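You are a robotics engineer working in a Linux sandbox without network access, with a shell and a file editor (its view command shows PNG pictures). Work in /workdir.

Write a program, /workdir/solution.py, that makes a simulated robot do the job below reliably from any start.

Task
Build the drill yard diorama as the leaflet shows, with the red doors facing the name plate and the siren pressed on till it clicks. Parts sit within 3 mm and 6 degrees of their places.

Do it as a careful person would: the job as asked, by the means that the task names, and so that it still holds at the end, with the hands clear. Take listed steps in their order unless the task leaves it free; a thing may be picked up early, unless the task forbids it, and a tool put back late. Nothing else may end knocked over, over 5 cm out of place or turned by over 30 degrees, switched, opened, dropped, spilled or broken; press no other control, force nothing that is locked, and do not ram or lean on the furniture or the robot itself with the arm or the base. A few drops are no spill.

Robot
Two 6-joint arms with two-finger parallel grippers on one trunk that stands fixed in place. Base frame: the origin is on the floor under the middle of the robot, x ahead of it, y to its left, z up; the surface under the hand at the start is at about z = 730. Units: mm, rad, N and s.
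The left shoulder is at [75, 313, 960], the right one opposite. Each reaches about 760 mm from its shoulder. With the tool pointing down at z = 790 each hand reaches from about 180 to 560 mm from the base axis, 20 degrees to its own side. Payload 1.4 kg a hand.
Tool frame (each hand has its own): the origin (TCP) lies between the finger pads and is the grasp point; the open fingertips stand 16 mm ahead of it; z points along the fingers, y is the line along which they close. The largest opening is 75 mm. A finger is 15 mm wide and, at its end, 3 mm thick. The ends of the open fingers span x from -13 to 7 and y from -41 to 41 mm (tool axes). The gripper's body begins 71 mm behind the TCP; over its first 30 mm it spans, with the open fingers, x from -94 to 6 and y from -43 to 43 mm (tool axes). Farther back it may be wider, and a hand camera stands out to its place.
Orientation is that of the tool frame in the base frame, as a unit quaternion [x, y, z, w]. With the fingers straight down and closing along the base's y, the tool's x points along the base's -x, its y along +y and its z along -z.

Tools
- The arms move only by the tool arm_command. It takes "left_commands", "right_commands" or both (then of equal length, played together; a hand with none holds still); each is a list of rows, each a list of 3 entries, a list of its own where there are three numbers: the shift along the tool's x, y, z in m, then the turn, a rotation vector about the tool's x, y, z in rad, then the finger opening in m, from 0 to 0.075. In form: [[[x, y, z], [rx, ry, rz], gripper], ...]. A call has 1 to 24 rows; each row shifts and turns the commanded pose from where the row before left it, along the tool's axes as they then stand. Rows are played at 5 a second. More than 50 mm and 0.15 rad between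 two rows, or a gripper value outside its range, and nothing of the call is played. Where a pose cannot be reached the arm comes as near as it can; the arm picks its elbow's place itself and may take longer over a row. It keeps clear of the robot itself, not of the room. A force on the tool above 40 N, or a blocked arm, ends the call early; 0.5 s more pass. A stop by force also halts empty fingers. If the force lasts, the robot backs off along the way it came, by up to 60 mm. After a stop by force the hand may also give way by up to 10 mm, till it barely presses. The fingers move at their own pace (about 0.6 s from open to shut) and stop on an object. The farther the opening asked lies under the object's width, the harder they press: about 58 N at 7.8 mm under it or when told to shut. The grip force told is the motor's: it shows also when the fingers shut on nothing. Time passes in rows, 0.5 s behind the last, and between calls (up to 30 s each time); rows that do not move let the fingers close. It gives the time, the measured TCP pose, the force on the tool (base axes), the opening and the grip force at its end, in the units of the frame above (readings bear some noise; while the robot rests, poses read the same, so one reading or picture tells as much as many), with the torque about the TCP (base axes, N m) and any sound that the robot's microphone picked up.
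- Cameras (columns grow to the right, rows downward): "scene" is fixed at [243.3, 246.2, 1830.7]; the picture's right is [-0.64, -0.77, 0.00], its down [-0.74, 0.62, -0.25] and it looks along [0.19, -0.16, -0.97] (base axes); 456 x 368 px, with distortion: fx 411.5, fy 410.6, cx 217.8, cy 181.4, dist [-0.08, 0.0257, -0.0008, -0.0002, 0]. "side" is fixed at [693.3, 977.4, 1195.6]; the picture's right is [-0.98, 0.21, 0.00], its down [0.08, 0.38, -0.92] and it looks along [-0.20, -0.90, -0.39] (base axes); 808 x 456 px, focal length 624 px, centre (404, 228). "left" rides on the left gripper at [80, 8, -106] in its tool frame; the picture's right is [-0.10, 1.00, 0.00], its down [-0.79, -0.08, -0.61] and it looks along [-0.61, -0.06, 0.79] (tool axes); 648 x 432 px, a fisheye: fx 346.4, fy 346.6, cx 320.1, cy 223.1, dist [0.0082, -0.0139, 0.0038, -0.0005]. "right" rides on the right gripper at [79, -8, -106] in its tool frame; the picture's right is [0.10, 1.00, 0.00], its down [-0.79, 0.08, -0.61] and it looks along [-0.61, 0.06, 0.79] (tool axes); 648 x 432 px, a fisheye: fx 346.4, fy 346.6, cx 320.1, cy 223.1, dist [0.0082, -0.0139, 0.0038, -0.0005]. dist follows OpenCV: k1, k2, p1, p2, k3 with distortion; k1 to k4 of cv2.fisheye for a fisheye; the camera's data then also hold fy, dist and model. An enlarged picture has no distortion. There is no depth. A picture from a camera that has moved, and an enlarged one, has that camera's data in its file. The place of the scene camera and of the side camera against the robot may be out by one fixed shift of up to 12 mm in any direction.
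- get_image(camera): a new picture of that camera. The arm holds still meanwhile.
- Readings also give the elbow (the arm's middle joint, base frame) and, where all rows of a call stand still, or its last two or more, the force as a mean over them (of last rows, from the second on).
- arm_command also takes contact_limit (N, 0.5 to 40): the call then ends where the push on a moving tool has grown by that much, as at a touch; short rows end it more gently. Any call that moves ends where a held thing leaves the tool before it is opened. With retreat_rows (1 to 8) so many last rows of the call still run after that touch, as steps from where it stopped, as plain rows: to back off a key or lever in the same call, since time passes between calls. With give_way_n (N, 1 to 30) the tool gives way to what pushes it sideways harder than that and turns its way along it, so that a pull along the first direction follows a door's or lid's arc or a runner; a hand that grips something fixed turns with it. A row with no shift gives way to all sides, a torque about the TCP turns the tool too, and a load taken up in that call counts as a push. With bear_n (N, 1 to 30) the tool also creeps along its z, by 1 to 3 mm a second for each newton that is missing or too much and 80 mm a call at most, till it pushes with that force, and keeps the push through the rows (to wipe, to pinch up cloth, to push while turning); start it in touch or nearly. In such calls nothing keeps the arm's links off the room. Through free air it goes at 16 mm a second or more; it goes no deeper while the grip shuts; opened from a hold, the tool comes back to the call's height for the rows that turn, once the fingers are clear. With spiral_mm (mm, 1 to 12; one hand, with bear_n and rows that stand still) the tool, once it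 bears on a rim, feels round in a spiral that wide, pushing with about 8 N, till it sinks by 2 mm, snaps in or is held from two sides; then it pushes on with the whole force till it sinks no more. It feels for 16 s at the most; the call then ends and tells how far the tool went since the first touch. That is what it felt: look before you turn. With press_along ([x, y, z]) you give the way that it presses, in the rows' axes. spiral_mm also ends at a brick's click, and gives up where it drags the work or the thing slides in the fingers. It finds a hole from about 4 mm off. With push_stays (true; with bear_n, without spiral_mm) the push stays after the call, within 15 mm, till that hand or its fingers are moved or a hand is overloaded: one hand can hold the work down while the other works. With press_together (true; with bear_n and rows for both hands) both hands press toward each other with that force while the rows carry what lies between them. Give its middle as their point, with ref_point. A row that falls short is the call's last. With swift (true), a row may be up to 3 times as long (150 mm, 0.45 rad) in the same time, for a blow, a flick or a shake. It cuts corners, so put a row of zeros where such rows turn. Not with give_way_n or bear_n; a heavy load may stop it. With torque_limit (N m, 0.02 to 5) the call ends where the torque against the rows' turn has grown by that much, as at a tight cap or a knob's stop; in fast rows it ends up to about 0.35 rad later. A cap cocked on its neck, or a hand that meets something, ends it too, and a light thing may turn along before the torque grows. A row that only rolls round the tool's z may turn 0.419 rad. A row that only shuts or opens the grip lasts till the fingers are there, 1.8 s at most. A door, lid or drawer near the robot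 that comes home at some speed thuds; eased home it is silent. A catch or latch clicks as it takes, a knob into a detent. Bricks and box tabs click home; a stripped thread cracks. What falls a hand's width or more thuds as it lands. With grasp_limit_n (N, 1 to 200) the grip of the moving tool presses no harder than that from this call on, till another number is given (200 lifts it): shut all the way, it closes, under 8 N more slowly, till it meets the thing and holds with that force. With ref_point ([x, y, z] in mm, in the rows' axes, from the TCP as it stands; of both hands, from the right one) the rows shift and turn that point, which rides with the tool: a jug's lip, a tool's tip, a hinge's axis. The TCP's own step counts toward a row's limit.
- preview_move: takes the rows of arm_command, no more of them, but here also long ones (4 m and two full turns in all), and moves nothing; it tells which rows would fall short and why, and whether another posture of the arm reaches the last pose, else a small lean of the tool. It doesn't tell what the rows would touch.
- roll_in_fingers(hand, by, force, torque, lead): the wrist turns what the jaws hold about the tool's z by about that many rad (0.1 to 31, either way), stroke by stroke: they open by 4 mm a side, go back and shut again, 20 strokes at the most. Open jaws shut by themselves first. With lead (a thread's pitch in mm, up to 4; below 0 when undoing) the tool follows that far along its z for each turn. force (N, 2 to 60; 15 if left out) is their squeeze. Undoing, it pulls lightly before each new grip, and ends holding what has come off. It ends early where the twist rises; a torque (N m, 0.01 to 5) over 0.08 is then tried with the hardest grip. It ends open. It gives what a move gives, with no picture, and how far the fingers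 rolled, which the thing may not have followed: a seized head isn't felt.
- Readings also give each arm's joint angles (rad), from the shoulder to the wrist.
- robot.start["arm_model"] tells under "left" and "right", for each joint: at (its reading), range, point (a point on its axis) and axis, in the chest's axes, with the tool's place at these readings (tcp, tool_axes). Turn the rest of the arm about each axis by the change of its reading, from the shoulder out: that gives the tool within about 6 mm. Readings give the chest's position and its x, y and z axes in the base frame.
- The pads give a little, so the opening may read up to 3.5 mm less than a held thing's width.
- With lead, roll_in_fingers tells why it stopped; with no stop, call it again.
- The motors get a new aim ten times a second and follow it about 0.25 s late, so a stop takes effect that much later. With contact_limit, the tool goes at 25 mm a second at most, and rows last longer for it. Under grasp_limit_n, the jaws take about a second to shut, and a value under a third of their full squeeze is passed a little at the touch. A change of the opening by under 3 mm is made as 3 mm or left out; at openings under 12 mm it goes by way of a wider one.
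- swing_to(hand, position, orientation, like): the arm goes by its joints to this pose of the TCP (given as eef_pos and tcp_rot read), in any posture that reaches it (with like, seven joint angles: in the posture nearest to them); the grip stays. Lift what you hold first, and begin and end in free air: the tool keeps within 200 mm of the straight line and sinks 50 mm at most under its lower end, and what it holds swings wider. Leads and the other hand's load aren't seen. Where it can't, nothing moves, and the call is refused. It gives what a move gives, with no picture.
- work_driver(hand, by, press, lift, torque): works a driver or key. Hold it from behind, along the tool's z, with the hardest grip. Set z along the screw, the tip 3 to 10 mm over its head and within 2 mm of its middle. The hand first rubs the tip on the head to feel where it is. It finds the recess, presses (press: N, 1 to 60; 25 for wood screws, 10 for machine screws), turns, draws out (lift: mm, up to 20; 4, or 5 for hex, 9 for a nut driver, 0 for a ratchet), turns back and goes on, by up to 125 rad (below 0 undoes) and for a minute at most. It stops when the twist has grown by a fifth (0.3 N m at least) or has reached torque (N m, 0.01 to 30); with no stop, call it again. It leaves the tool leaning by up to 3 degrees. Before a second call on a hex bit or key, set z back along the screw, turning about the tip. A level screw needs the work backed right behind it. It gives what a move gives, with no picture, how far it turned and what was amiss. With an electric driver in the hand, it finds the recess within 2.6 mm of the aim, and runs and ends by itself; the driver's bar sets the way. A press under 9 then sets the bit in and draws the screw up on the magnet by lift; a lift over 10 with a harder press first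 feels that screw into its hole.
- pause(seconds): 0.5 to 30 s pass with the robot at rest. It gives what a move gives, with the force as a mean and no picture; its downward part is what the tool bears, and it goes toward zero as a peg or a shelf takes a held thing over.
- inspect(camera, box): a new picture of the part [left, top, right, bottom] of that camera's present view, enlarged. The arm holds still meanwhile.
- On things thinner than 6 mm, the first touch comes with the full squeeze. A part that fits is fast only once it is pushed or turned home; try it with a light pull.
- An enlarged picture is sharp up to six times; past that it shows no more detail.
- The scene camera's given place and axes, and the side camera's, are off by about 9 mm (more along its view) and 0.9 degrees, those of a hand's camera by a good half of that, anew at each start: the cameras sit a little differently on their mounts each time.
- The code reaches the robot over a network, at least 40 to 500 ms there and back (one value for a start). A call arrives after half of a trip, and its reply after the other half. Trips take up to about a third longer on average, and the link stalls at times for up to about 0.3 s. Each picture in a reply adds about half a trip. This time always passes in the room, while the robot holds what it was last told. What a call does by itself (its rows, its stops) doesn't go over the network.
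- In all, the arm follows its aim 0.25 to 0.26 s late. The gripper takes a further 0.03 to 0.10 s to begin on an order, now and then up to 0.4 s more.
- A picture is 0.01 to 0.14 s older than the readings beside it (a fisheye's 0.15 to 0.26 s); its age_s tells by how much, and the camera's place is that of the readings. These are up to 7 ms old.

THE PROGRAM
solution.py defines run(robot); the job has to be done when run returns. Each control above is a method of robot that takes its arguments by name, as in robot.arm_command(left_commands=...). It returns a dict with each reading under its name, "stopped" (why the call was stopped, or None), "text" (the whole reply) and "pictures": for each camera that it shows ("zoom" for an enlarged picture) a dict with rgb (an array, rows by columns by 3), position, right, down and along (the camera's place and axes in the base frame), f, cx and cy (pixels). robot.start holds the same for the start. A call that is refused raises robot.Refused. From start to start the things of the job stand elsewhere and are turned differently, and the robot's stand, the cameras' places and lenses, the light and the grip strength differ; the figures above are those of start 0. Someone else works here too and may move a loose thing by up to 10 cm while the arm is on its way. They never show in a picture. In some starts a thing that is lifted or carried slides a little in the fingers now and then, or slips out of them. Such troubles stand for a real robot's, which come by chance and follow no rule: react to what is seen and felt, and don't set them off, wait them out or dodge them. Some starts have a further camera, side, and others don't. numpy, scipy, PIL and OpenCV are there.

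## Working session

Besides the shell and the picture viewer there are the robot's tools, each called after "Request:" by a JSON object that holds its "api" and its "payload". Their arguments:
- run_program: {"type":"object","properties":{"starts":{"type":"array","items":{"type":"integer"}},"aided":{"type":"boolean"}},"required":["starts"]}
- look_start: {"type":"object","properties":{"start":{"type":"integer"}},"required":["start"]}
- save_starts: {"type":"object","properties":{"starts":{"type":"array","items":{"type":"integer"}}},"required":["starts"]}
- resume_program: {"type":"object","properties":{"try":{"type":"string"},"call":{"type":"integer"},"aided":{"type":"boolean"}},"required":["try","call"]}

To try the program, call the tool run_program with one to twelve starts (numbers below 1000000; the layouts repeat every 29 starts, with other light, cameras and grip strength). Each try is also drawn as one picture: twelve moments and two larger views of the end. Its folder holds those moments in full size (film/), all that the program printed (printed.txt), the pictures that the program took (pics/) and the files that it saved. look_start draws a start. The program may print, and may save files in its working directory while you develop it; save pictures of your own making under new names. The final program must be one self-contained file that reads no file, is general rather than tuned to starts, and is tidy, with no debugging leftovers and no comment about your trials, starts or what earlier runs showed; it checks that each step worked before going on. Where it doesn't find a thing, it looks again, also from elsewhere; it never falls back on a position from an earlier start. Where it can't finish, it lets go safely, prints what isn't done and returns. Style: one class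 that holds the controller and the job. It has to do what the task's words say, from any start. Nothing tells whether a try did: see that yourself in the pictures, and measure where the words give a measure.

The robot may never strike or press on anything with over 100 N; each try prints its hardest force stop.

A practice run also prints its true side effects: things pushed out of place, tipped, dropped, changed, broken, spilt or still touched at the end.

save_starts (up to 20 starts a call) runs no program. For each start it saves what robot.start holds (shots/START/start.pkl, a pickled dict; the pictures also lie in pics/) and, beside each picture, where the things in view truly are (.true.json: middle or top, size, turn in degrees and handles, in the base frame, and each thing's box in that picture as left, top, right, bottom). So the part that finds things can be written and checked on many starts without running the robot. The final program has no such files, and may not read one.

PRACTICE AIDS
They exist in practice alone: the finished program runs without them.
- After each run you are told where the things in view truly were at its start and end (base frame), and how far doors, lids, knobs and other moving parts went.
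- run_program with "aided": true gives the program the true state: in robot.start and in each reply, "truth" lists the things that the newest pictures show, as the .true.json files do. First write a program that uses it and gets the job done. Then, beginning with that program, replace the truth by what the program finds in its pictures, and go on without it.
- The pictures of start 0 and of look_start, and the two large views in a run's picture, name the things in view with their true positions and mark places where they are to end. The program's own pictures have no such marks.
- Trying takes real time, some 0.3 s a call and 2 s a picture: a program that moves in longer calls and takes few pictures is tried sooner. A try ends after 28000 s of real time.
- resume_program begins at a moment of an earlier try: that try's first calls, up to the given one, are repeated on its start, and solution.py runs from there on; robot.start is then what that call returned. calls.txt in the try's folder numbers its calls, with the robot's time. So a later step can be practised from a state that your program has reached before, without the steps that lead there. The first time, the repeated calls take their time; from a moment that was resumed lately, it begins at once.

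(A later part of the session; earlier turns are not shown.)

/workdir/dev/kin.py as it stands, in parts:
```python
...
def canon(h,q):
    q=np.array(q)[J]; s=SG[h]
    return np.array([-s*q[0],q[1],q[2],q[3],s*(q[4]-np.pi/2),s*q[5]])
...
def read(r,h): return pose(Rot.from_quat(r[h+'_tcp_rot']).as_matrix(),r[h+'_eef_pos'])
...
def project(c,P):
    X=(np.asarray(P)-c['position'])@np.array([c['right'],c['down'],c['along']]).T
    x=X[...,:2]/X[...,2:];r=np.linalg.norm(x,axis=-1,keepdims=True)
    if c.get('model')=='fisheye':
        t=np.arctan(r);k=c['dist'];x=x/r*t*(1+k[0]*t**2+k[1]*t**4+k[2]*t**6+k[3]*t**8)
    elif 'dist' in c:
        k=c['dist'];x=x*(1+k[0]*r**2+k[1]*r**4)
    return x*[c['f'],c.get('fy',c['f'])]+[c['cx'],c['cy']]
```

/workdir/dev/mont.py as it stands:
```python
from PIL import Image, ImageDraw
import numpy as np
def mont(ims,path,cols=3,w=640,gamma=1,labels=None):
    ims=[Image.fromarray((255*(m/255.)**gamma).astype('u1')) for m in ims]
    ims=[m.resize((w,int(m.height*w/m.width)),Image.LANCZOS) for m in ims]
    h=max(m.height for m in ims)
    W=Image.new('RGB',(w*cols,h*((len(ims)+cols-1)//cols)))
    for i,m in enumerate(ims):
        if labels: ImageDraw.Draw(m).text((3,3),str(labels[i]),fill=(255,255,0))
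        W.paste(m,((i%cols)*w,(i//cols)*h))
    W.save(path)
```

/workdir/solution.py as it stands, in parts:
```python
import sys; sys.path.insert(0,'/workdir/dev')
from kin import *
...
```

View /tmp/z2.png

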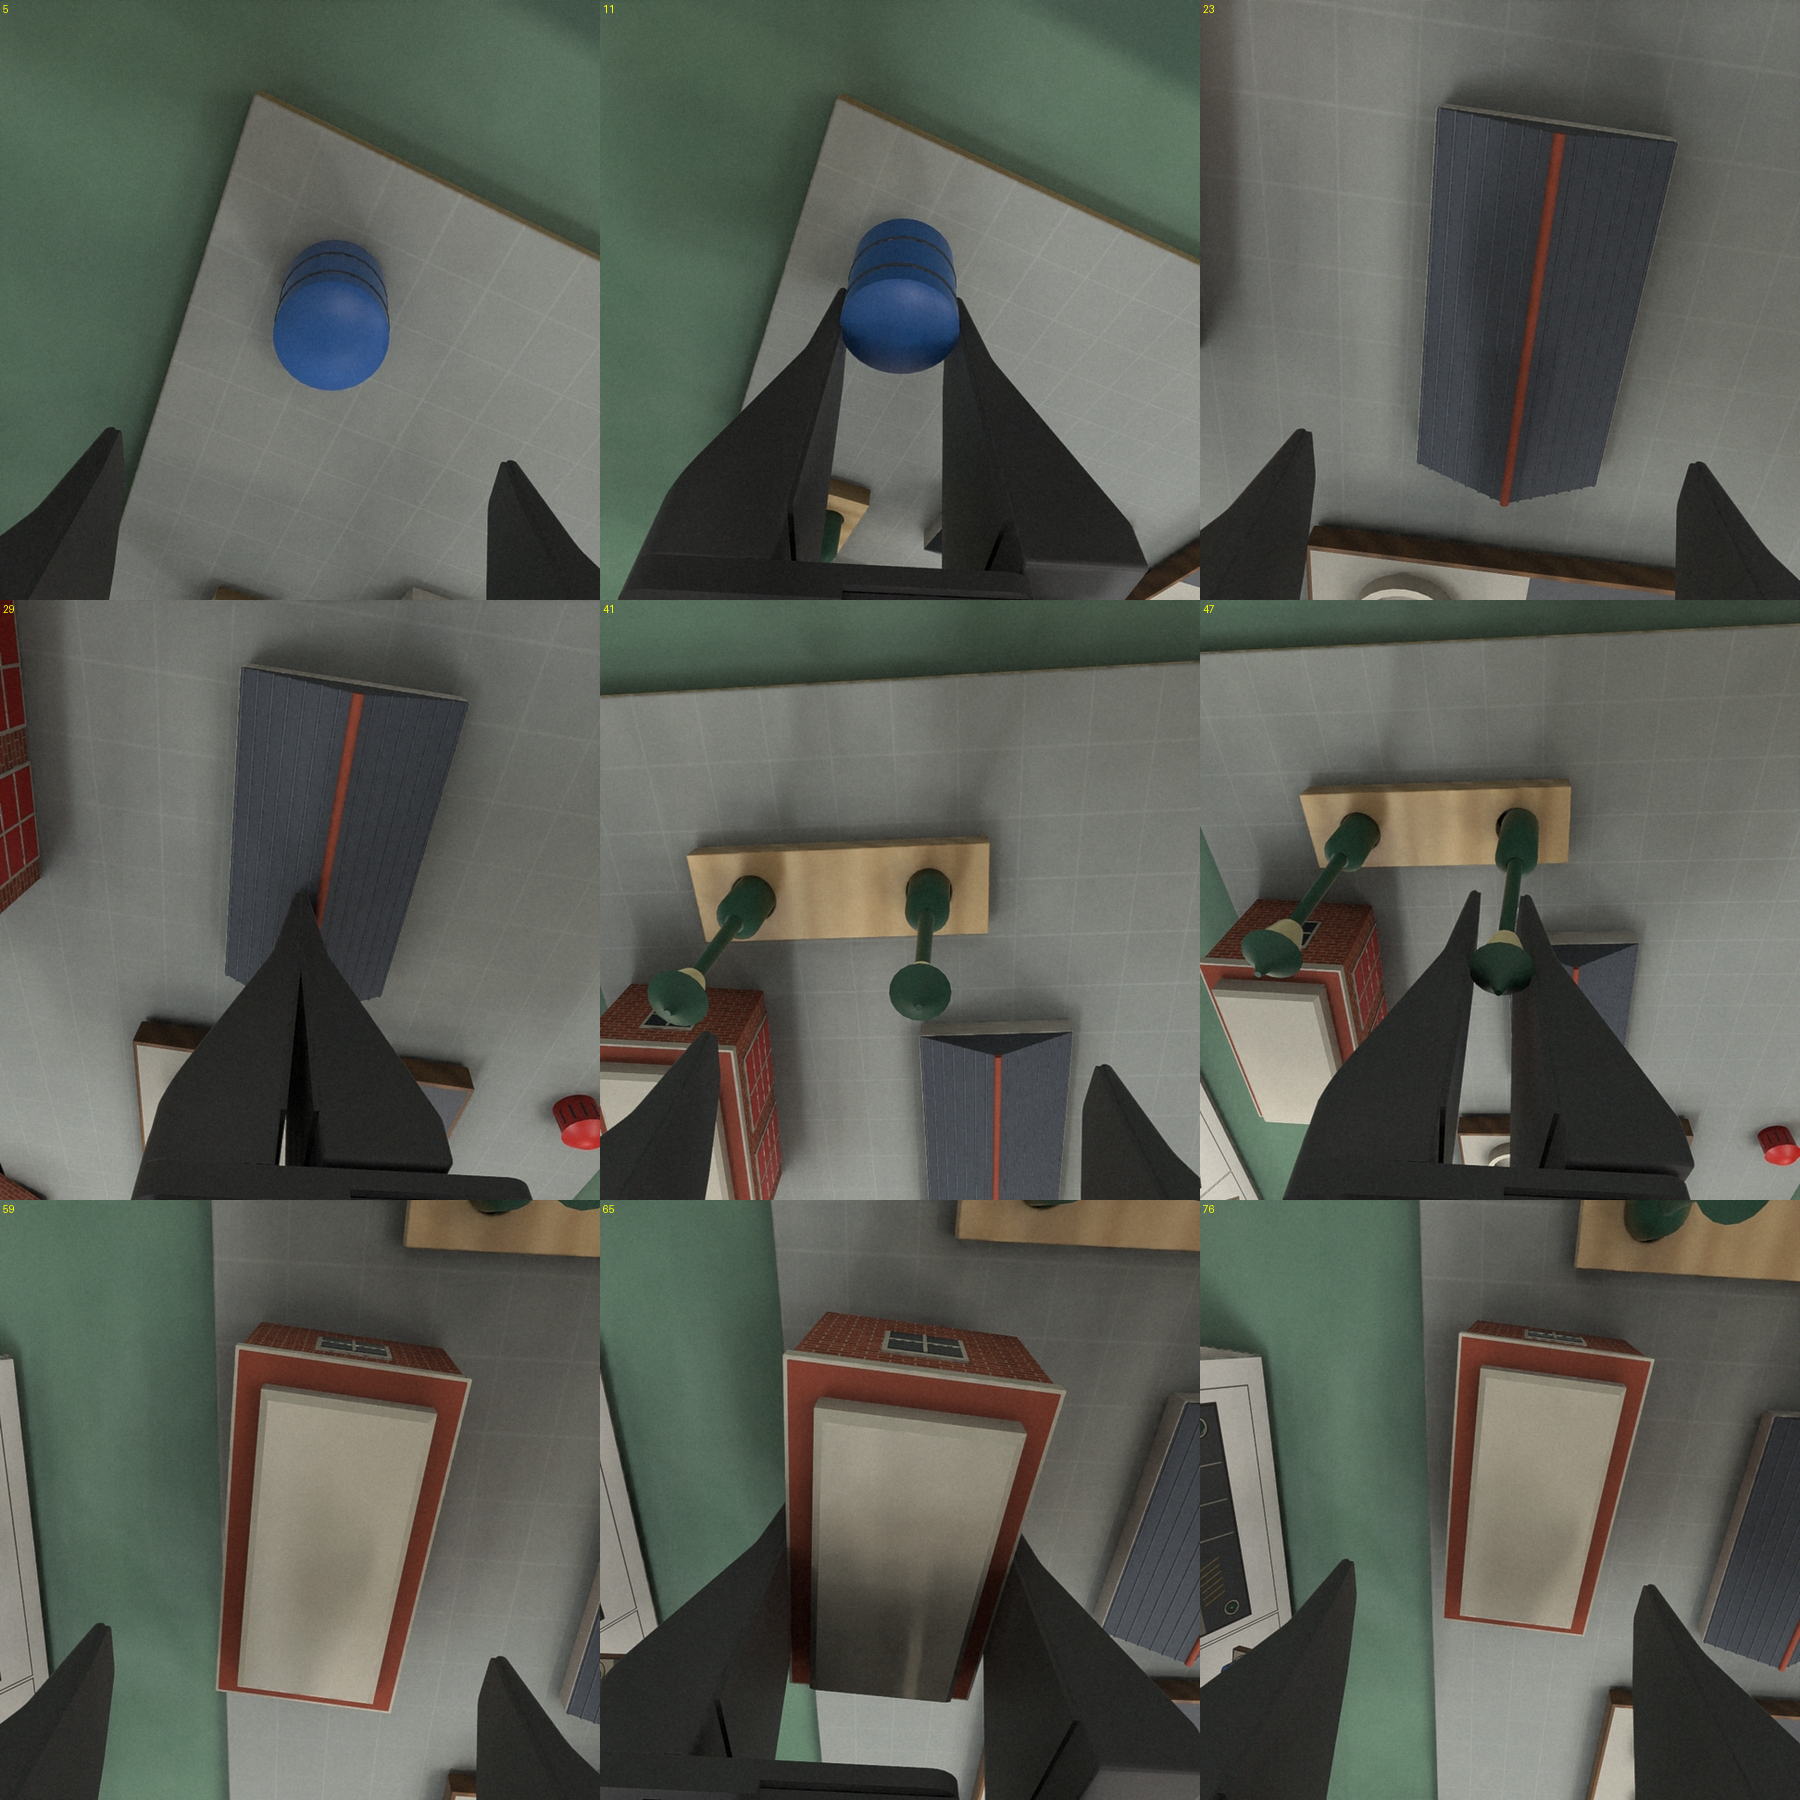

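View /tmp/s2.png

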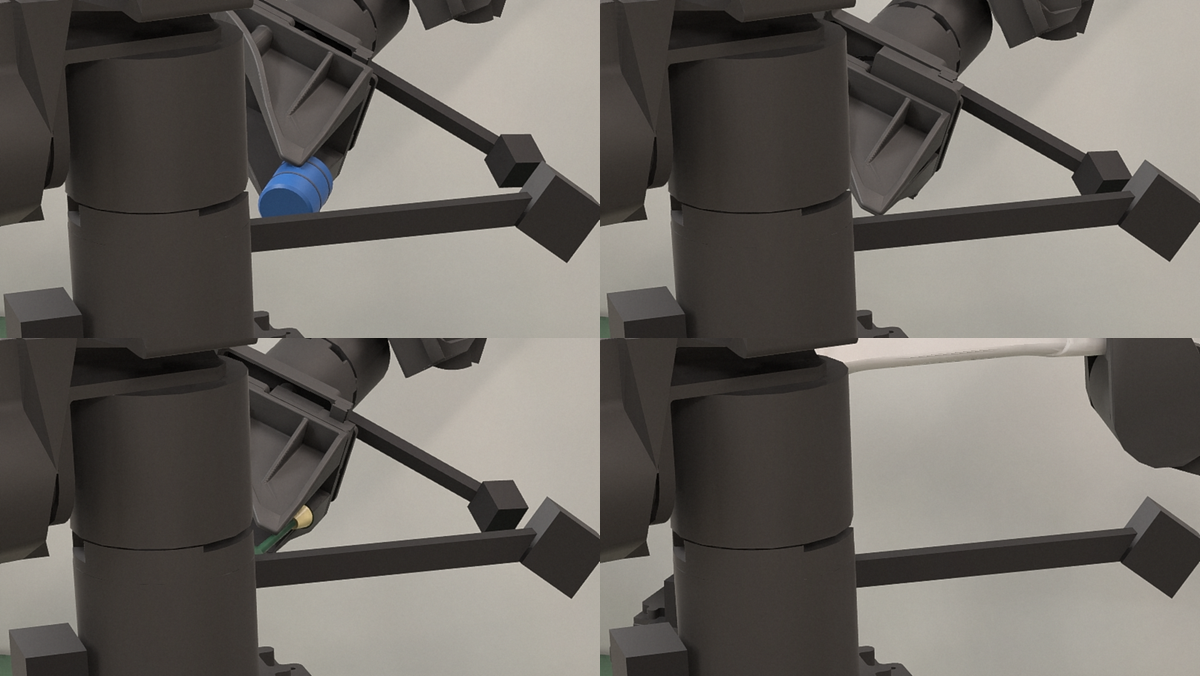

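```bash
cd /workdir; mkdir -p src; cat > src/a_geom.py <<'E'
import itertools
from types import SimpleNamespace as Bag

import cv2
import numpy as np
from scipy.spatial import ConvexHull
from scipy.spatial.transform import Rotation

# ---------------------------------------------------------------- poses

X, Y, Z = np.eye(3)
DEG = np.pi / 180


def turn(vector):
    return cv2.Rodrigues(np.asarray(vector, float))[0]


def turn_of(R):
    return Rotation.from_matrix(R[:3, :3]).as_rotvec()


def pose(R=np.eye(3), p=(0, 0, 0)):
    T = np.eye(4)
    T[:3, :3], T[:3, 3] = R, p
    return T


def shift(*p):
    return pose(p=np.ravel(p))


def spin(vector):
    return pose(turn(vector))


def inv(T):
    """The inverse of one pose or of a stack of poses."""
    out = np.zeros_like(T)
    out[..., :3, :3] = np.swapaxes(T[..., :3, :3], -1, -2)
    out[..., :3, 3:] = -out[..., :3, :3] @ T[..., :3, 3:]
    out[..., 3, 3] = 1
    return out


def at(T, points):
    """Points carried by one pose or by a stack of poses."""
    points = np.asarray(points, float)
    if points.ndim == 1:
        return T[..., :3, :3] @ points + T[..., :3, 3]
    return points @ np.swapaxes(T[..., :3, :3], -1, -2) + T[..., None, :3, 3]


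def about(pivot, twist):
    """The motion that turns by twist[3:] about a point and shifts it by twist[:3]."""
    R = turn(twist[3:])
    return pose(R, pivot - R @ pivot + twist[:3])


def twist_between(A, B):
    """Shift and turn, in the outer frame's axes, that take pose A to pose B."""
    return np.r_[B[:3, 3] - A[:3, 3], turn_of(B[:3, :3] @ A[:3, :3].T)]


def blend(A, B, share):
    return about(A[:3, 3], twist_between(A, B) * share) @ A


def norm(v):
    return np.linalg.norm(v, axis=-1)


def unit(v):
    return v / (norm(v)[..., None] + 1e-12)


def spread(mm, degrees, R=np.eye(3)):
    """The covariance of a twist, from its deviations along and about the axes R."""
    axes = np.kron(np.eye(2), R)
    return axes @ np.diag(np.r_[np.ones(3) * mm, np.ones(3) * degrees * DEG] ** 2) @ axes.T


E
cat > src/b_shapes.py <<'E'
# ---------------------------------------------------------------- shapes (mm)

BRICK, TILE, CREAM, DOOR = (135, 66, 50), (160, 72, 54), (195, 186, 165), (165, 38, 34)
PANE, SLATE, ROAD, PAVING = (45, 48, 52), (70, 75, 88), (92, 93, 98), (180, 174, 162)
WOOD, PINE, YELLOW, WHITE = (120, 80, 46), (178, 146, 98), (200, 160, 45), (225, 220, 205)
BLUE, RED, GREEN, BLACK = (40, 78, 145), (190, 38, 36), (38, 72, 52), (40, 40, 38)
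GREY, CLOTH, IRON, GLASS = (142, 142, 135), (84, 116, 88), (62, 63, 68), (200, 185, 125)


def solid(points, colour, top=None, hole=False):
    """A convex piece: its planes with their colours, and its edges with the normals beside them."""
    points = np.asarray(points, float)
    hull = ConvexHull(points)
    _, first, face = np.unique(hull.equations.round(4) + 0.0, axis=0, return_index=True, return_inverse=True)
    planes = hull.equations[first]
    edges = [(*np.intersect1d(hull.simplices[i], hull.simplices[j]), face[i], face[j])
             for i, row in enumerate(hull.neighbors) for j in row if face[i] < face[j]]
    a, b, left, right = np.array(edges).T
    colours = np.where(planes[:, 2:3] * (-1 if hole else 1) > 0.99, top or colour, colour)
    return Bag(points=points, planes=planes, colours=colours, hole=hole, ends=(a, b),
               edges=np.stack([points[a], points[b], planes[left, :3], planes[right, :3]], 1))


def loft(levels, colour, centre=(0, 0), **more):
    """A piece with rectangular cross sections: (z, half length, half width) each."""
    return solid([(centre[0] + i * x, centre[1] + j * y, z)
                  for z, x, y in levels for i in (-1, 1) for j in (-1, 1)], colour, **more)


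def box(xs, ys, zs, colour, **more):
    return solid(list(itertools.product(xs, ys, zs)), colour, **more)


def lathe(levels, colour, centre=(0, 0), sides=24, **more):
    """A round piece: (z, radius) each."""
    angles = np.arange(sides) * 2 * np.pi / sides
    return solid([(centre[0] + r * np.cos(a), centre[1] + r * np.sin(a), z)
                  for z, r in levels for a in angles], colour, **more)


def shape(pieces):
    """Pieces joined into one thing; those marked as holes are cut out of the others."""
    counts = [len(p.planes) for p in pieces]
    points = np.vstack([p.points for p in pieces])
    edges = np.vstack([p.edges for p in pieces])
    hole = np.array([p.hole for p in pieces])
    return Bag(planes=np.vstack([p.planes for p in pieces]), colours=np.vstack([p.colours for p in pieces]),
               starts=np.cumsum([0] + counts[:-1]), owner=np.repeat(np.arange(len(pieces)), counts),
               hole=hole, edges=edges, sharp=(edges[:, 2] * edges[:, 3]).sum(1) < 0.88,
               hollow=np.repeat(hole, [len(p.edges) for p in pieces]),
               low=points.min(0), high=points.max(0), pieces=pieces)


E
cat > src/c_vision.py <<'E'
# ---------------------------------------------------------------- pictures

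def view_of(picture):
    """A picture with its camera; T is the camera's pose: right, down, along and place."""
    axes = np.array([picture["right"], picture["down"], picture["along"]], float).T
    return Bag(rgb=picture["rgb"], T=pose(Rotation.from_matrix(axes).as_matrix(), picture["position"]),
               f=np.array([picture["f"], picture.get("fy", picture["f"])]),
               c=np.array([picture["cx"], picture["cy"]]) - 0.5,
               model=picture.get("model"), dist=picture.get("dist"), blurred={})


def bend(view, r):
    """How far from the picture's middle, in focal lengths, a ray of slope r lands."""
    k = view.dist
    if view.model == "fisheye":
        t = np.arctan(r)
        return t * (1 + t**2 * (k[0] + t**2 * (k[1] + t**2 * (k[2] + t**2 * k[3]))))
    if view.model == "radial":
        return r * (1 + k[0] * r**2 + k[1] * r**4)
    return r


def project(view, points):
    p = (np.asarray(points, float) - view.T[:3, 3]) @ view.T[:3, :3]
    slope = p[..., :2] / np.maximum(p[..., 2:], 1e-3)
    r = norm(slope)[..., None] + 1e-9
    return slope / r * bend(view, r) * view.f + view.c


def rays_through(view, pixels):
    flat = (np.asarray(pixels, float) - view.c) / view.f
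    slopes = np.tan(np.linspace(0, 1.4, 400))
    r = np.interp(norm(flat), bend(view, slopes), slopes)[..., None]
    return unit(np.concatenate([unit(flat) * r, np.ones_like(r)], -1)) @ view.T[:3, :3].T


def inside(view, pixels, margin=0):
    size = np.array(view.rgb.shape[1::-1])
    return ((pixels >= margin) & (pixels <= size - 1 - margin)).all(-1)


def sample(view, pixels, step=1.0):
    """The picture's colours at a table of pixels, smoothed to suit their spacing."""
    level = int(round(2 * np.log2(max(step, 1))))
    if level not in view.blurred:
        view.blurred[level] = cv2.GaussianBlur(view.rgb.astype(np.float32), (0, 0), 0.55 * 2 ** (level / 2))
    return cv2.remap(view.blurred[level], pixels.astype(np.float32), None, cv2.INTER_LINEAR,
                     borderMode=cv2.BORDER_REPLICATE)


def cast(things, eye, rays):
    """For rays from one point: how far each goes, the shaded colour it meets and that thing's number."""
    depth = np.full(len(rays), np.inf)
    colour = np.full((len(rays), 3), 140.0)
    which = np.full(len(rays), -1)
    for number, (form, T) in enumerate(things):
        origin, local = at(inv(T), eye), rays @ T[:3, :3] + 1e-9
        low, high = (form.low - origin) / local, (form.high - origin) / local
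        enter, leave = np.minimum(low, high).max(1), np.maximum(low, high).min(1)
        near = np.flatnonzero((enter <= leave) & (leave > 0) & (enter < depth))
        if not len(near):
            continue
        slant = (form.planes[:, :3] @ local[near].T).astype(np.float32)
        reach = -(form.planes @ np.r_[origin, 1]).astype(np.float32)[:, None] / slant
        enter = np.maximum.reduceat(np.where(slant < 0, reach, -np.inf), form.starts)
        leave = np.minimum.reduceat(np.where(slant > 0, reach, np.inf), form.starts)
        first = enter[~form.hole]
        for start, end in zip(enter[form.hole], leave[form.hole]):
            first = np.where((start < first + 0.05) & (first < end), end, first)
        first = np.where((first < leave[~form.hole]) & (first > 0), first, np.inf).min(0)
        hit = first < depth[near]
        plane = (reach[:, hit] == first[hit]).argmax(0)
        up = form.planes[plane, :3] @ T[2, :3] * np.where(form.hole[form.owner[plane]], -1, 1)
        depth[near[hit]], which[near[hit]] = first[hit], number
        colour[near[hit]] = form.colours[plane] * (0.72 + 0.28 * up)[:, None]
    return depth, colour, which


def edge_points(view, things, others, step, most):
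    """Points on the things' visible edges, with the colours expected across each."""
    eye = view.T[:3, 3]
    ends = []
    for form, T in things:
        facing = np.einsum("eij,ej->ei", form.edges[:, 2:], at(inv(T), eye) - form.edges[:, 0]) > 0
        shown = form.sharp & (facing.any(1) | form.hollow) | (facing[:, 0] != facing[:, 1]) & ~form.hollow
        ends.append(at(T, form.edges[shown, :2].reshape(-1, 3)).reshape(-1, 2, 3))
    a, b = np.vstack(ends).transpose(1, 0, 2)
    length = norm(unit(a - eye) - unit(b - eye)) * view.f[0]
    total = np.cumsum(length)
    marks = np.arange(0.5, min(total[-1] / (2 * step), 6 * most)) * max(2 * step, total[-1] / (6 * most))
    edge = np.minimum(np.searchsorted(total, marks), len(a) - 1)
    points = b[edge] + (a - b)[edge] * ((total[edge] - marks) / length[edge])[:, None]
    keep = np.flatnonzero(inside(view, project(view, points), 3 * step))
    distance = norm(points[keep] - eye)
    keep = keep[cast(things + others, eye, unit(points[keep] - eye))[0] > distance - 0.25]
    keep = keep[np.linspace(0, len(keep) - 1, min(len(keep), most)).astype(int)]
    points, tangent = points[keep], unit(b - a)[edge[keep]]
    normal = unit(np.cross(points - eye, tangent))
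    pitch = norm(points - eye) * step / view.f[0]
    across = points[:, None] + (normal * pitch[:, None])[:, None] * np.arange(-2.5, 3)[:, None]
    colours = cast(things + others, eye, unit(across.reshape(-1, 3) - eye))[1].reshape(-1, 6, 3)
    return Bag(points=points, tangent=tangent, normal=normal, pitch=pitch, colours=colours, edge=edge[keep])


OPPONENT = np.array([[0.33, 0.33, 0.33], [1.1, -1.1, 0], [0.5, 0.5, -1]], np.float32).T


def edge_likeness(view, e, step, reach):
    """How well the picture matches each expected edge, for shifts of -reach to reach steps across it."""
    pixel = project(view, e.points)
    across = project(view, e.points + e.normal * e.pitch[:, None]) - pixel
    along = unit(project(view, e.points + e.tangent * 0.1) - pixel) * 1.5 * step
    line = pixel[:, None] + across[:, None] * np.arange(-reach - 3.5, reach + 4)[:, None]
    seen = sum(sample(view, line + along[:, None] * k, step) for k in (-1, 0, 1)) / 3
    window = np.lib.stride_tricks.sliding_window_view
    level = window(seen.mean(2), 8, 1).mean(2) + 12
    seen = window(np.diff(seen, axis=1) @ OPPONENT, 7, 1)
    steps = np.pad(np.diff(e.colours, axis=1) @ OPPONENT, ((0, 0), (2, 2), (0, 0)))
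    wanted = 0.3 * steps[:, :-2] + 0.4 * steps[:, 1:-1] + 0.3 * steps[:, 2:]
    wanted = (wanted / (e.colours.mean((1, 2)) + 12)[:, None, None]).transpose(0, 2, 1)
    strength = (wanted**2).sum((1, 2))
    match = np.einsum("nsck,nck->ns", seen, wanted) / level
    energy = np.einsum("nsck,nsck->ns", seen, seen) / level**2
    likeness = np.maximum(2 * match / (strength[:, None] + energy + 0.001), 0) ** 2
    return likeness * inside(view, line[:, 4:-3]), strength / (strength + 0.01)


DRAWS = np.random.default_rng(0).normal(size=(3000, 6)) * np.linspace(0, 1.4, 3000)[:, None] ** 0.3


def settle(likeness, weight, slopes, rest, pull, twist, width):
    """From a first twist on, draw the edges to the likeliest shifts nearby. Returns twist and information."""
    shifts = np.arange(likeness.shape[1]) - likeness.shape[1] // 2
    for width in np.geomspace(max(width, 1.0), 0.9, 7):
        near = likeness * np.exp(-0.5 * ((shifts - (slopes @ twist)[:, None]) / width) ** 2)
        mass = near.sum(1) + 1e-9
        goal = slopes @ twist + 1.5 * (near @ shifts / mass - slopes @ twist)
        trust = weight * near.max(1) ** 2 / (near.max(1) + 0.1)
        trust *= min(1, 60 / (trust.sum() + 1e-9)) / (0.45 * width) ** 2
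        information = slopes.T @ (slopes * trust[:, None])
        twist = np.linalg.solve(information + pull, slopes.T @ (trust * goal) + pull @ rest)
    return twist, information


def fit(view, things, others, pivot, prior, most=260):
    """Move the things as one, within the prior covariance, till their edges match the picture.

    Returns the motion, its twist about the pivot, the picture's information on that twist,
    how much edge is in view and the share of it that matches (0 to 1).
    """
    pull = np.linalg.inv(prior)
    motion, twist, doubt = np.eye(4), np.zeros(6), prior
    result = Bag(motion=motion, twist=twist, information=np.zeros((6, 6)), edges=0.0, match=0.0)
    scale = view.f[0] / np.mean([norm(T[:3, 3] - view.T[:3, 3]) for _, T in things])
    size = max(np.sort(form.high - form.low)[1] for form, _ in things) * scale
    finest = max(1.0, min(scale / 4, size / 30))
    step = finest
    for stage in range(3):
        moved = [(form, motion @ T) for form, T in things]
        centre = pivot + twist[:3]
        if stage == 0:
            lever = norm(things[0][1][:3, 3] - pivot) + size / scale / 2
            doubt_px = scale * np.sqrt(max(np.diag(prior)[:3]) + max(np.diag(prior)[3:]) * lever**2)
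            step = np.clip(doubt_px / 5, finest, max(size / 22, finest))
        else:
            step = max(finest, step / 2.2) if stage == 1 else finest
        e = edge_points(view, moved, others, step, most if stage else most * 2 // 3)
        if len(e.points) < 8:
            return result
        slopes = np.c_[e.normal, np.cross(e.points - centre, e.normal)] / e.pitch[:, None]
        sway = np.sqrt(np.einsum("ni,ij,nj->n", slopes, doubt, slopes))
        reach = int(np.clip(2.5 * sway.max(), 6, 45))
        likeness, weight = edge_likeness(view, e, step, reach)
        firsts, width = [np.zeros(6)], 2.0 if stage == 1 else 1.3
        if stage == 0 and sway.mean() > 1.2:
            width = np.clip(sway.mean() / 4, 1.2, 3)
            soft = cv2.GaussianBlur(likeness.astype(np.float32), (int(4 * width) | 1, 1), width * 0.8)
            soft = np.pad(soft * weight[:, None].astype(np.float32), ((0, 0), (1, 1)))
            draws = DRAWS @ np.linalg.cholesky(prior).T
            column = np.clip((slopes @ draws.T + reach + 1.5).astype(np.int32), 0, 2 * reach + 2)
            firsts = draws[np.argsort(-np.take_along_axis(soft, column, 1).sum(0))[:6]]
        best = None
        for first in firsts:
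            change, information = settle(likeness, weight, slopes, -twist, pull, first, width)
            column = np.clip(slopes @ change + reach, 0, 2 * reach)
            close = np.exp(-0.5 * ((np.arange(2 * reach + 1) - column[:, None]) / 1.2) ** 2)
            match = weight @ (likeness * close).max(1) / (weight.sum() + 1e-9)
            merit = match - 0.004 * (twist + change) @ pull @ (twist + change)
            if best is None or merit > best[0]:
                best = merit, match, change, information
        _, match, change, information = best
        motion = about(centre, change) @ motion
        twist = np.r_[at(motion, pivot) - pivot, turn_of(motion)]
        doubt = np.linalg.inv(information + pull)
    return Bag(motion=motion, twist=twist, information=information, edges=weight.sum(), match=match)


E
cat > dev/lib.py <<'E'
import sys,glob,pickle
sys.path.insert(0,'/workdir/dev')
exec(''.join(open(f).read() for f in sorted(glob.glob('/workdir/src/[a-c]_*.py'))))
from mont import mont
import kin
np.set_printoptions(precision=2,suppress=True,linewidth=170)
def overlay(view,things,others=(),crop=None,up=1,gamma=.8):
    e=edge_points(view,list(things),list(others),1,4000)
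    im=(255*(view.rgb/255.)**gamma).astype('u1'); u=project(view,e.points)
    if crop and len(u):
        c=(u.min(0)+u.max(0))/2; h=(u.max(0)-u.min(0)).max()*crop/2
        k=600/(2*h); M=np.array([[k,0,300-k*c[0]],[0,k,300-k*c[1]]])
        im=cv2.warpAffine(im,M,(600,600),flags=cv2.INTER_CUBIC); u=u*k+M[:,2]
    elif up>1:
        im=cv2.resize(im,None,fx=up,fy=up,interpolation=cv2.INTER_CUBIC); u=(u+.5)*up-.5
    for p in u: cv2.circle(im,(int(p[0]*16),int(p[1]*16)),10,(0,255,255),-1,cv2.LINE_AA,4)
    return im
def render(view,things,k=2):
    h,w=view.rgb.shape[:2]; px=np.stack(np.meshgrid(np.arange(0,w,k),np.arange(0,h,k)),-1)
    r=rays_through(view,px).reshape(-1,3)
    return np.vstack([cast(things,view.T[:3,3],r[i:i+20000])[1] for i in range(0,len(r),20000)]).reshape(px.shape[0],-1,3).astype('u1')
E
cat > dev/par.py <<'E'
from lib import *
P=dict(bh=14.,bd=1.2,ry=-8.,tx=-72.,ty=24.,tw=22.,ph=8.,ch=2.,chh=2.,hx=28.,hy=26.,hl=40.,hw=20.,bx=104.,by=34.,bo=19.,bi=16.,brh=8.,s1=-110.,s2=108.,sy=-46.,so=11.,si=8.,sh=2.,
 l0=-13.,ld=41.,lw=.6,la=-10.6,lb=-64.,y0=-92.5,yd=9.,ya=-13.5,yb=-40.5,ys=10.,yw=.5,
 w=28.,h=50.,co=.5,c0=47.,pw=22.,pz=58.,wx=11.,w0=15.,w1=40.,wf=1.5,dx=13.,d1=38.,
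 Hl=46.,Hw=26.,Hh=48.,Hc0=45.,Hpl=40.,Hpw=20.,Hpz=56.,Hwx=9.,Hw0=20.,Hw1=36.,Hd0=3.,Hd1=39.,Hdz=39.,
 Rl=49.,Rw=29.,Rf=9.,Rh=26.,Rr=1.3,
 Dw=29.,Dh=12.,Dr=27.5,Dz=22.,Dt=.8,Dp=7.,Dpz=24.,Dq=4.5,Dqz=29.,Dqt=31.,
 Sr=9.5,Sh=13.,Sc=10.5,St=18.,Br=15.,Bh=36.,Bt=38.,B0=9.,B1=28.,
 Lr=7.,Lh=28.,Lh2=34.,Ls=2.3,Lg0=77.,Lgr0=4.,Lg1=87.,Lgr1=6.,Lc=7.5,Lt=93.,Kx=320.,Ky=60.,Kl=50.,Kw=15.,Kh=10.,Kr=8.)
def plug(z,x,y,h,p,centre=(0,0)): return loft([(z,x,y),(z+h-p.chh,x,y),(z+h,x-p.ch,y-p.ch)],CREAM,centre)
def model(name,P):
    p=Bag(**P)
    if name=='base':
        z=p.bh
        L=[loft([(0,130,70),(z-.1,130,70)],WOOD),box((-130+p.bd,130-p.bd),(p.ry,70-p.bd),(z-1,z),PAVING),box((-130+p.bd,130-p.bd),(-70+p.bd,p.ry),(z-1,z),ROAD),
           plug(z,p.tw,p.tw,p.ph,p,(p.tx,p.ty)),plug(z,p.hl,p.hw,p.ph,p,(p.hx,p.hy)),
           lathe([(z,p.bo),(z+p.brh,p.bo)],CREAM,(p.bx,p.by)),lathe([(z+.01,p.bi),(z+p.brh,p.bi)],PAVING,(p.bx,p.by),hole=True)]
        for x in (p.s1,p.s2): L+=[lathe([(z,p.so),(z+p.sh,p.so)],CREAM,(x,p.sy)),lathe([(2,p.si),(z+p.sh,p.si)],BLACK,(x,p.sy),hole=True)]
        for k in range(3): L.append(box(p.l0+k*p.ld+np.array([-1,1])*p.lw,(p.lb,p.la),(z-1,z+.05),WHITE))
        for k in range(6): L.append(solid([(p.y0+k*p.yd+d+i*p.yw,y,h) for d,y in((0,p.ya),(p.ys,p.yb)) for i in(-1,1) for h in (z-1,z+.05)],YELLOW))
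        return shape(L)
    if name in('ground','window'):
        L=[loft([(0,p.w,p.w),(p.h+.05,p.w,p.w)],BRICK,top=TILE),loft([(p.c0,p.w+p.co,p.w+p.co),(p.h,p.w+p.co,p.w+p.co)],CREAM),plug(p.h,p.pw,p.pw,p.pz-p.h,p)]
        if name=='window':
            for sw in (1,-1):
                L+=[box(*[(-p.wx,p.wx),(-p.w-.2,p.w+.2)][::sw],(p.w0,p.w1),CREAM),box(*[(-p.wx+p.wf,p.wx-p.wf),(-p.w-.3,p.w+.3)][::sw],(p.w0+p.wf,p.w1-p.wf),PANE)]
        return shape(L)
    if name=='house':
        L=[loft([(0,p.Hl,p.Hw),(p.Hh+.05,p.Hl,p.Hw)],BRICK,top=TILE),loft([(p.Hc0,p.Hl+p.co,p.Hw+p.co),(p.Hh,p.Hl+p.co,p.Hw+p.co)],CREAM),plug(p.Hh,p.Hpl,p.Hpw,p.Hpz-p.Hh,p),
           box((-p.Hl-.2,p.Hl+.2),(-p.Hwx,p.Hwx),(p.Hw0,p.Hw1),CREAM),box((-p.Hl-.3,p.Hl+.3),(-p.Hwx+p.wf,p.Hwx-p.wf),(p.Hw0+p.wf,p.Hw1-p.wf),PANE)]
        return shape(L)
    if name=='roof':
        return shape([loft([(0,p.Rl,p.Rw),(p.Rf,p.Rl,p.Rw)],CREAM),loft([(p.Rf,p.Rl,p.Rw),(p.Rh,p.Rl,.2)],SLATE),loft([(p.Rh-p.Rr,p.Rl,p.Rr),(p.Rh+p.Rr/2,p.Rl,p.Rr)],TILE)])
    if name=='deck':
        L=[loft([(0,p.Dw,p.Dw),(p.Dh,p.Dw,p.Dw)],(165,155,138)),lathe([(p.Dh,p.Dp),(p.Dpz,p.Dp)],IRON),lathe([(p.Dpz,p.Dq),(p.Dqz,p.Dq),(p.Dqt,p.Dq-1.3)],IRON)]
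        for sw in(1,-1):
            for s in(1,-1): L.append(box(*[(-p.Dr,p.Dr),(s*p.Dr-p.Dt,s*p.Dr+p.Dt)][::sw],(p.Dz-p.Dt,p.Dz+p.Dt),YELLOW))
        return shape(L)
    if name=='siren': return shape([lathe([(0,p.Sr),(p.Sh,p.Sr)],(160,34,32)),lathe([(p.Sh,p.Sc),(p.Sh+(p.St-p.Sh)*.65,p.Sc*.55),(p.St,1)],RED)])
    if name=='butt': return shape([lathe([(0,p.Br-1),(1,p.Br),(p.Bh,p.Br),(p.Bt,3)],BLUE)])
    if name=='post': return shape([lathe([(0,p.Lr),(p.Lh,p.Lr),(p.Lh2,p.Ls)],GREEN,sides=16),lathe([(p.Lh,p.Ls),(p.Lg0,p.Ls)],GREEN,sides=16),lathe([(p.Lg0,p.Lgr0),(p.Lg1,p.Lgr1)],GLASS,sides=16),lathe([(p.Lg1,p.Lc),(p.Lt,1.5)],GREEN,sides=16)])
    if name=='board': return shape([loft([(-9,380,160),(0,380,160)],PINE,top=GREY),loft([(0,p.Kw,p.Kl),(p.Kh,p.Kw,p.Kl)],PINE,(p.Kx,p.Ky))])
    if name=='table': return shape([box((-700,575),(-260,560),(-30,-9),CLOTH)])
NAMES={'tower ground storey':'ground','tower window storey':'window','tower roof deck':'deck','model pump house':'house','pump house roof':'roof','model water butt':'butt','model lantern post':'post','model siren':'siren','diorama base':'base'}
def world(truth):
    out=[]
    for t in truth:
        if t['name'] in NAMES and not t['tilt']:
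            out.append((NAMES[t['name']],pose(turn(Z*t['yaw']*DEG),[*t['centre'][:2],t['foot_top_z'][0]])))
    B=[T for n,T in out if n=='base'][0]
    return out+[('board',B),('table',B)]
E
cd dev; cat > t1.py <<'E'
from par import *
import time
M={n:model(n,P) for n in list(NAMES.values())+['board','table']}
ims=[]
for s in (14,5,1):
  L=pickle.load(open(f'../runs/005_start{s}/log.pkl','rb')); W=world(L[0][2]['truth'])
  for n,k,r in L:
    if 'time' in r: last=r
    if n=='get_image' and k['camera'] in('left','right'):
        h=k['camera'];v=view_of(r['pictures'][h]); t=time.time(); tcp=kin.read(last,h)
        th=[(M[n],T) for n,T in W if n not in('table',)]; th.sort(key=lambda x:x[0] is not M['base']); ot=[(M[n],T) for n,T in W if n=='table']
        f=fit(v,th,ot,tcp[:3,3],spread(7,2.5)); v.T=inv(f.motion)@v.T
        f2=fit(v,th[:1],th[1:]+ot,v.T[:3,3],spread(1,.4)); v.T=inv(f2.motion)@v.T
        print(s,h,'%.2f %.2f %.2fs'%(f.match,f2.match,time.time()-t),-f.twist[:3],-f.twist[3:]/DEG,kin.canon(h,last[h+'_joint angles']))
        ims.append(overlay(v,th,ot))
mont(ims[0:60:10],'/tmp/a.png')
E
python3 t1.py
```

```text
14 left 0.41 0.37 0.11s [ 3.02  8.06 -4.02] [ 0.54  1.81 -0.14] [-0.78  0.06  1.93  0.91  0.34  0.5 ]
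14 left 0.42 0.38 0.10s [ 1.27  8.67 -4.95] [ 0.41  1.66 -0.3 ] [-0.63  0.29  1.81  0.71  0.28  0.81]
14 left 0.39 0.31 0.10s [ 3.05  3.01 -3.19] [-0.06  2.09  0.03] [-0.48  0.33  1.73  0.81  0.04 -0.63]
14 left 0.41 0.35 0.10s [ 3.65  4.37 -4.59] [ 0.14  1.92 -0.25] [-0.47  0.12  2.    0.69 -0.15 -0.11]
14 left 0.44 0.42 0.12s [ 3.35 10.08 -6.1 ] [1.1  1.49 0.13] [-0.95  0.41  1.27  1.25  0.31  1.23]
14 left 0.42 0.37 0.11s [ 3.91  5.48 -3.7 ] [0.6  1.71 0.26] [-0.77  0.35  1.38  1.32  0.16  0.15]
14 left 0.42 0.37 0.10s [-0.58  5.92 -3.59] [-0.24  1.45 -0.01] [-0.28  0.45  1.56  0.87 -0.07  0.97]
14 left 0.38 0.34 0.11s [ 4.64  6.26 -1.45] [-0.41  1.8   0.72] [-0.51  0.48  1.48  1.16  0.06  0.04]
14 left 0.43 0.39 0.10s [ 3.45  4.39 -1.73] [-0.6   1.96  0.36] [-0.25  0.59  1.03  1.3   0.   -0.33]
14 left 0.43 0.32 0.10s [ 2.66  2.16 -3.98] [-0.01  2.31  0.49] [-0.4   0.81  0.63  1.5  -0.08 -1.53]
14 right 0.35 0.42 0.11s [-9.52  0.4   8.41] [ 1.06 -0.85 -2.7 ] [0.3  0.41 1.33 1.12 0.41 0.5 ]
14 right 0.33 0.37 0.11s [-13.21   9.01   5.26] [ 2.77 -0.42 -2.4 ] [ 0.84  0.43  1.25  1.24 -0.02 -0.07]
14 right 0.33 0.41 0.11s [-6.93 -0.69  6.93] [ 0.87 -1.04 -2.97] [0.39 0.62 1.24 1.14 0.36 0.67]
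14 right 0.30 0.39 0.11s [-10.05   2.36   8.28] [ 1.54 -0.3  -2.36] [0.64 0.16 1.81 0.84 0.31 0.53]
14 right 0.33 0.44 0.11s [-14.44   7.77   5.39] [ 3.39 -0.   -2.27] [ 0.97  0.1   2.16  0.42 -0.28 -0.07]
14 right 0.32 0.39 0.11s [-8.94  3.14  7.56] [ 1.92 -1.2  -2.96] [0.49 0.21 1.78 0.81 0.19 0.3 ]
14 right 0.35 0.36 0.11s [-8.11  7.79  6.65] [ 2.37 -1.01 -2.75] [ 0.64  0.61  1.01  1.28  0.1  -0.33]
14 right 0.37 0.36 0.11s [-9.77 11.3   7.52] [ 3.61 -0.26 -2.18] [ 0.92  0.39  1.57  0.8  -0.23 -0.97]
14 right 0.35 0.33 0.11s [-3.13  7.62  5.05] [ 2.07 -1.67 -3.37] [ 0.56  0.92  0.76  1.38  0.08 -0.71]
14 right 0.34 0.42 0.11s [-14.2    5.36   5.73] [ 2.7   0.2  -2.78] [ 0.98  0.18  1.75  0.84 -0.09  0.31]
5 left 0.42 0.34 0.11s [-6.79 -2.61  0.46] [-1.8  -0.93  3.14] [-0.47  0.52  1.33  1.01  0.02 -0.76]
5 left 0.45 0.41 0.11s [-5.96 -3.26 -1.27] [-2.3  -0.3   2.74] [-0.85 -0.02  1.9   0.84  0.16 -0.2 ]
5 left 0.43 0.41 0.10s [-3.4   0.54  2.71] [-1.56 -0.64  3.22] [-0.18  0.29  1.55  1.   -0.32 -0.6 ]
5 left 0.42 0.35 0.11s [-4.91 -3.2  -0.66] [-2.51 -1.04  2.62] [-0.62  0.51  1.32  1.03  0.1  -0.11]
5 left 0.42 0.40 0.10s [-2.31 -2.42  0.33] [-1.94 -0.9   3.08] [-0.74  0.02  1.93  0.89  0.08  0.41]
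5 left 0.39 0.38 0.12s [ 0.57 -2.77  0.1 ] [-1.25 -1.28  3.16] [-0.73  0.48  1.2   1.35  0.01  1.49]
5 left 0.42 0.34 0.10s [3.04 0.28 1.36] [-1.22 -0.8   3.6 ] [-0.56  0.58  1.19  1.16 -0.1   1.25]
5 left 0.45 0.39 0.11s [-1.48 -3.92 -0.25] [-2.61 -1.26  3.1 ] [-0.76  0.27  1.44  1.22  0.32  0.71]
5 left 0.39 0.33 0.09s [ 2.84  0.92 -0.56] [-2.1  -2.04  3.46] [-0.81  0.81  1.01  1.29  0.37  1.93]
5 left 0.40 0.35 0.10s [ 0.51 -2.12 -1.22] [-1.9  -1.34  3.41] [-0.95  0.67  1.06  1.32  0.3   1.92]
5 right 0.38 0.35 0.10s [  5.66 -11.29  -1.27] [-1.32  1.98 -2.93] [0.61 0.41 1.7  0.83 0.01 1.47]
5 right 0.31 0.35 0.09s [  3.09 -10.22  -0.53] [-1.25  1.96 -2.75] [0.49 0.66 1.09 1.25 0.07 1.11]
5 right 0.40 0.34 0.10s [  2.83 -11.86  -2.18] [-1.54  0.16 -2.71] [ 0.84  0.65  1.11  1.31 -0.28 -0.32]
5 right 0.39 0.35 0.09s [  0.8  -11.42  -2.56] [-1.64  0.36 -2.57] [ 0.76  0.99  0.68  1.32 -0.26 -0.39]
5 right 0.43 0.40 0.10s [ 4.02 -9.97 -6.42] [-2.74 -0.18 -2.96] [ 0.97  0.34  1.77  0.96 -0.25 -1.84]
5 right 0.37 0.35 0.10s [ 0.22 -9.99 -0.89] [-1.29  0.1  -2.54] [ 0.74  0.23  1.6   1.23 -0.29 -0.41]
5 right 0.41 0.45 0.10s [  4.14 -14.32  -4.08] [-1.37 -0.01 -2.49] [ 1.09  0.39  1.59  0.89 -0.39 -0.45]
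5 right 0.38 0.37 0.10s [  0.28 -11.01  -4.11] [-0.49  2.51 -2.91] [0.35 0.18 1.96 0.66 0.22 0.73]
5 right 0.42 0.37 0.10s [  0.26 -11.5   -2.81] [-0.84  1.53 -2.99] [ 0.53  0.2   1.72  0.89 -0.01 -0.15]
5 right 0.42 0.43 0.10s [  1.59 -12.07  -6.15] [-1.66  0.56 -2.63] [ 0.97  0.09  1.76  0.93 -0.22 -0.76]
1 left 0.29 0.30 0.09s [-1.72 -1.85 -1.9 ] [-0.68 -0.85  0.57] [-0.89  0.53  1.51  1.16  0.21 -0.4 ]
1 left 0.39 0.36 0.09s [ 0.81 -0.07 -1.79] [-0.21 -1.48  0.42] [-0.38  0.28  1.47  1.47 -0.25 -0.27]
1 left 0.41 0.38 0.09s [-2.23 -0.91 -0.45] [-0.64 -1.07  0.42] [-0.58  0.99  0.7   1.48  0.18  1.18]
1 left 0.40 0.36 0.09s [-3.28 -0.36 -0.19] [-0.31 -0.97  0.53] [-0.64  0.16  1.79  1.01  0.08  1.21]
1 left 0.39 0.37 0.09s [-1.7  -1.58 -1.58] [-0.87 -1.2   0.92] [-0.77  0.42  1.38  1.4   0.09  0.69]
1 left 0.39 0.35 0.08s [-2.18 -2.05 -0.05] [-0.74 -0.99  0.54] [-0.61  0.55  1.18  1.31  0.18 -0.5 ]
1 left 0.41 0.40 0.09s [ 0.2   2.51 -0.13] [-0.14 -1.49  0.67] [ 0.    0.22  1.48  1.42 -0.26 -0.8 ]
1 left 0.33 0.25 0.09s [-1.09 -0.15  1.48] [-0.68 -0.91  0.1 ] [-0.43  0.4   1.7   0.91  0.12 -0.31]
1 left 0.37 0.35 0.09s [-0.38 -2.5  -2.68] [-1.   -1.31  0.19] [-0.76  0.77  0.99  1.51  0.12  0.24]
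1 left 0.34 0.38 0.09s [-3.91 -2.64  1.2 ] [-0.37 -1.4  -0.02] [-0.55  0.19  1.59  1.3  -0.15  1.46]
1 right 0.38 0.35 0.09s [-13.98   8.05   8.73] [ 1.34 -0.73 -1.89] [ 0.67  0.95  0.62  1.37  0.16 -1.45]
1 right 0.41 0.40 0.09s [-18.38  -2.73   1.82] [ 2.08 -0.66 -2.47] [ 1.01  0.24  1.57  1.01 -0.25 -0.39]
1 right 0.34 0.36 0.09s [-15.5   -4.76   3.34] [ 2.04 -1.13 -2.31] [ 0.9   0.53  1.29  1.02 -0.23 -0.  ]
1 right 0.34 0.35 0.09s [-15.36  -7.06   2.99] [ 1.22 -0.45 -1.8 ] [ 0.82  0.53  1.59  0.53  0.13 -0.2 ]
1 right 0.39 0.40 0.08s [-15.7   10.29   3.38] [ 2.25 -0.96 -2.48] [ 0.92  0.63  1.26  1.15 -0.27 -1.52]
1 right 0.43 0.38 0.09s [-16.69   1.52   4.51] [ 1.34 -0.47 -2.58] [ 1.    0.66  0.9   1.31  0.02 -0.91]
1 right 0.44 0.44 0.08s [-20.65   5.41  -0.36] [ 2.39 -0.23 -2.11] [ 1.2   0.66  1.11  1.14 -0.42 -1.3 ]
1 right 0.38 0.36 0.08s [-12.83  -7.67   3.52] [ 1.07 -0.99 -2.58] [0.7  0.57 1.43 0.81 0.08 0.1 ]
1 right 0.41 0.38 0.09s [-15.87  -1.26   4.73] [ 1.22 -0.64 -2.04] [ 0.91  0.67  1.18  1.01  0.08 -0.7 ]
1 right 0.39 0.33 0.08s [-15.43   5.46   6.59] [ 1.   -0.83 -1.97] [ 0.81  0.84  0.77  1.4   0.18 -1.13]
```

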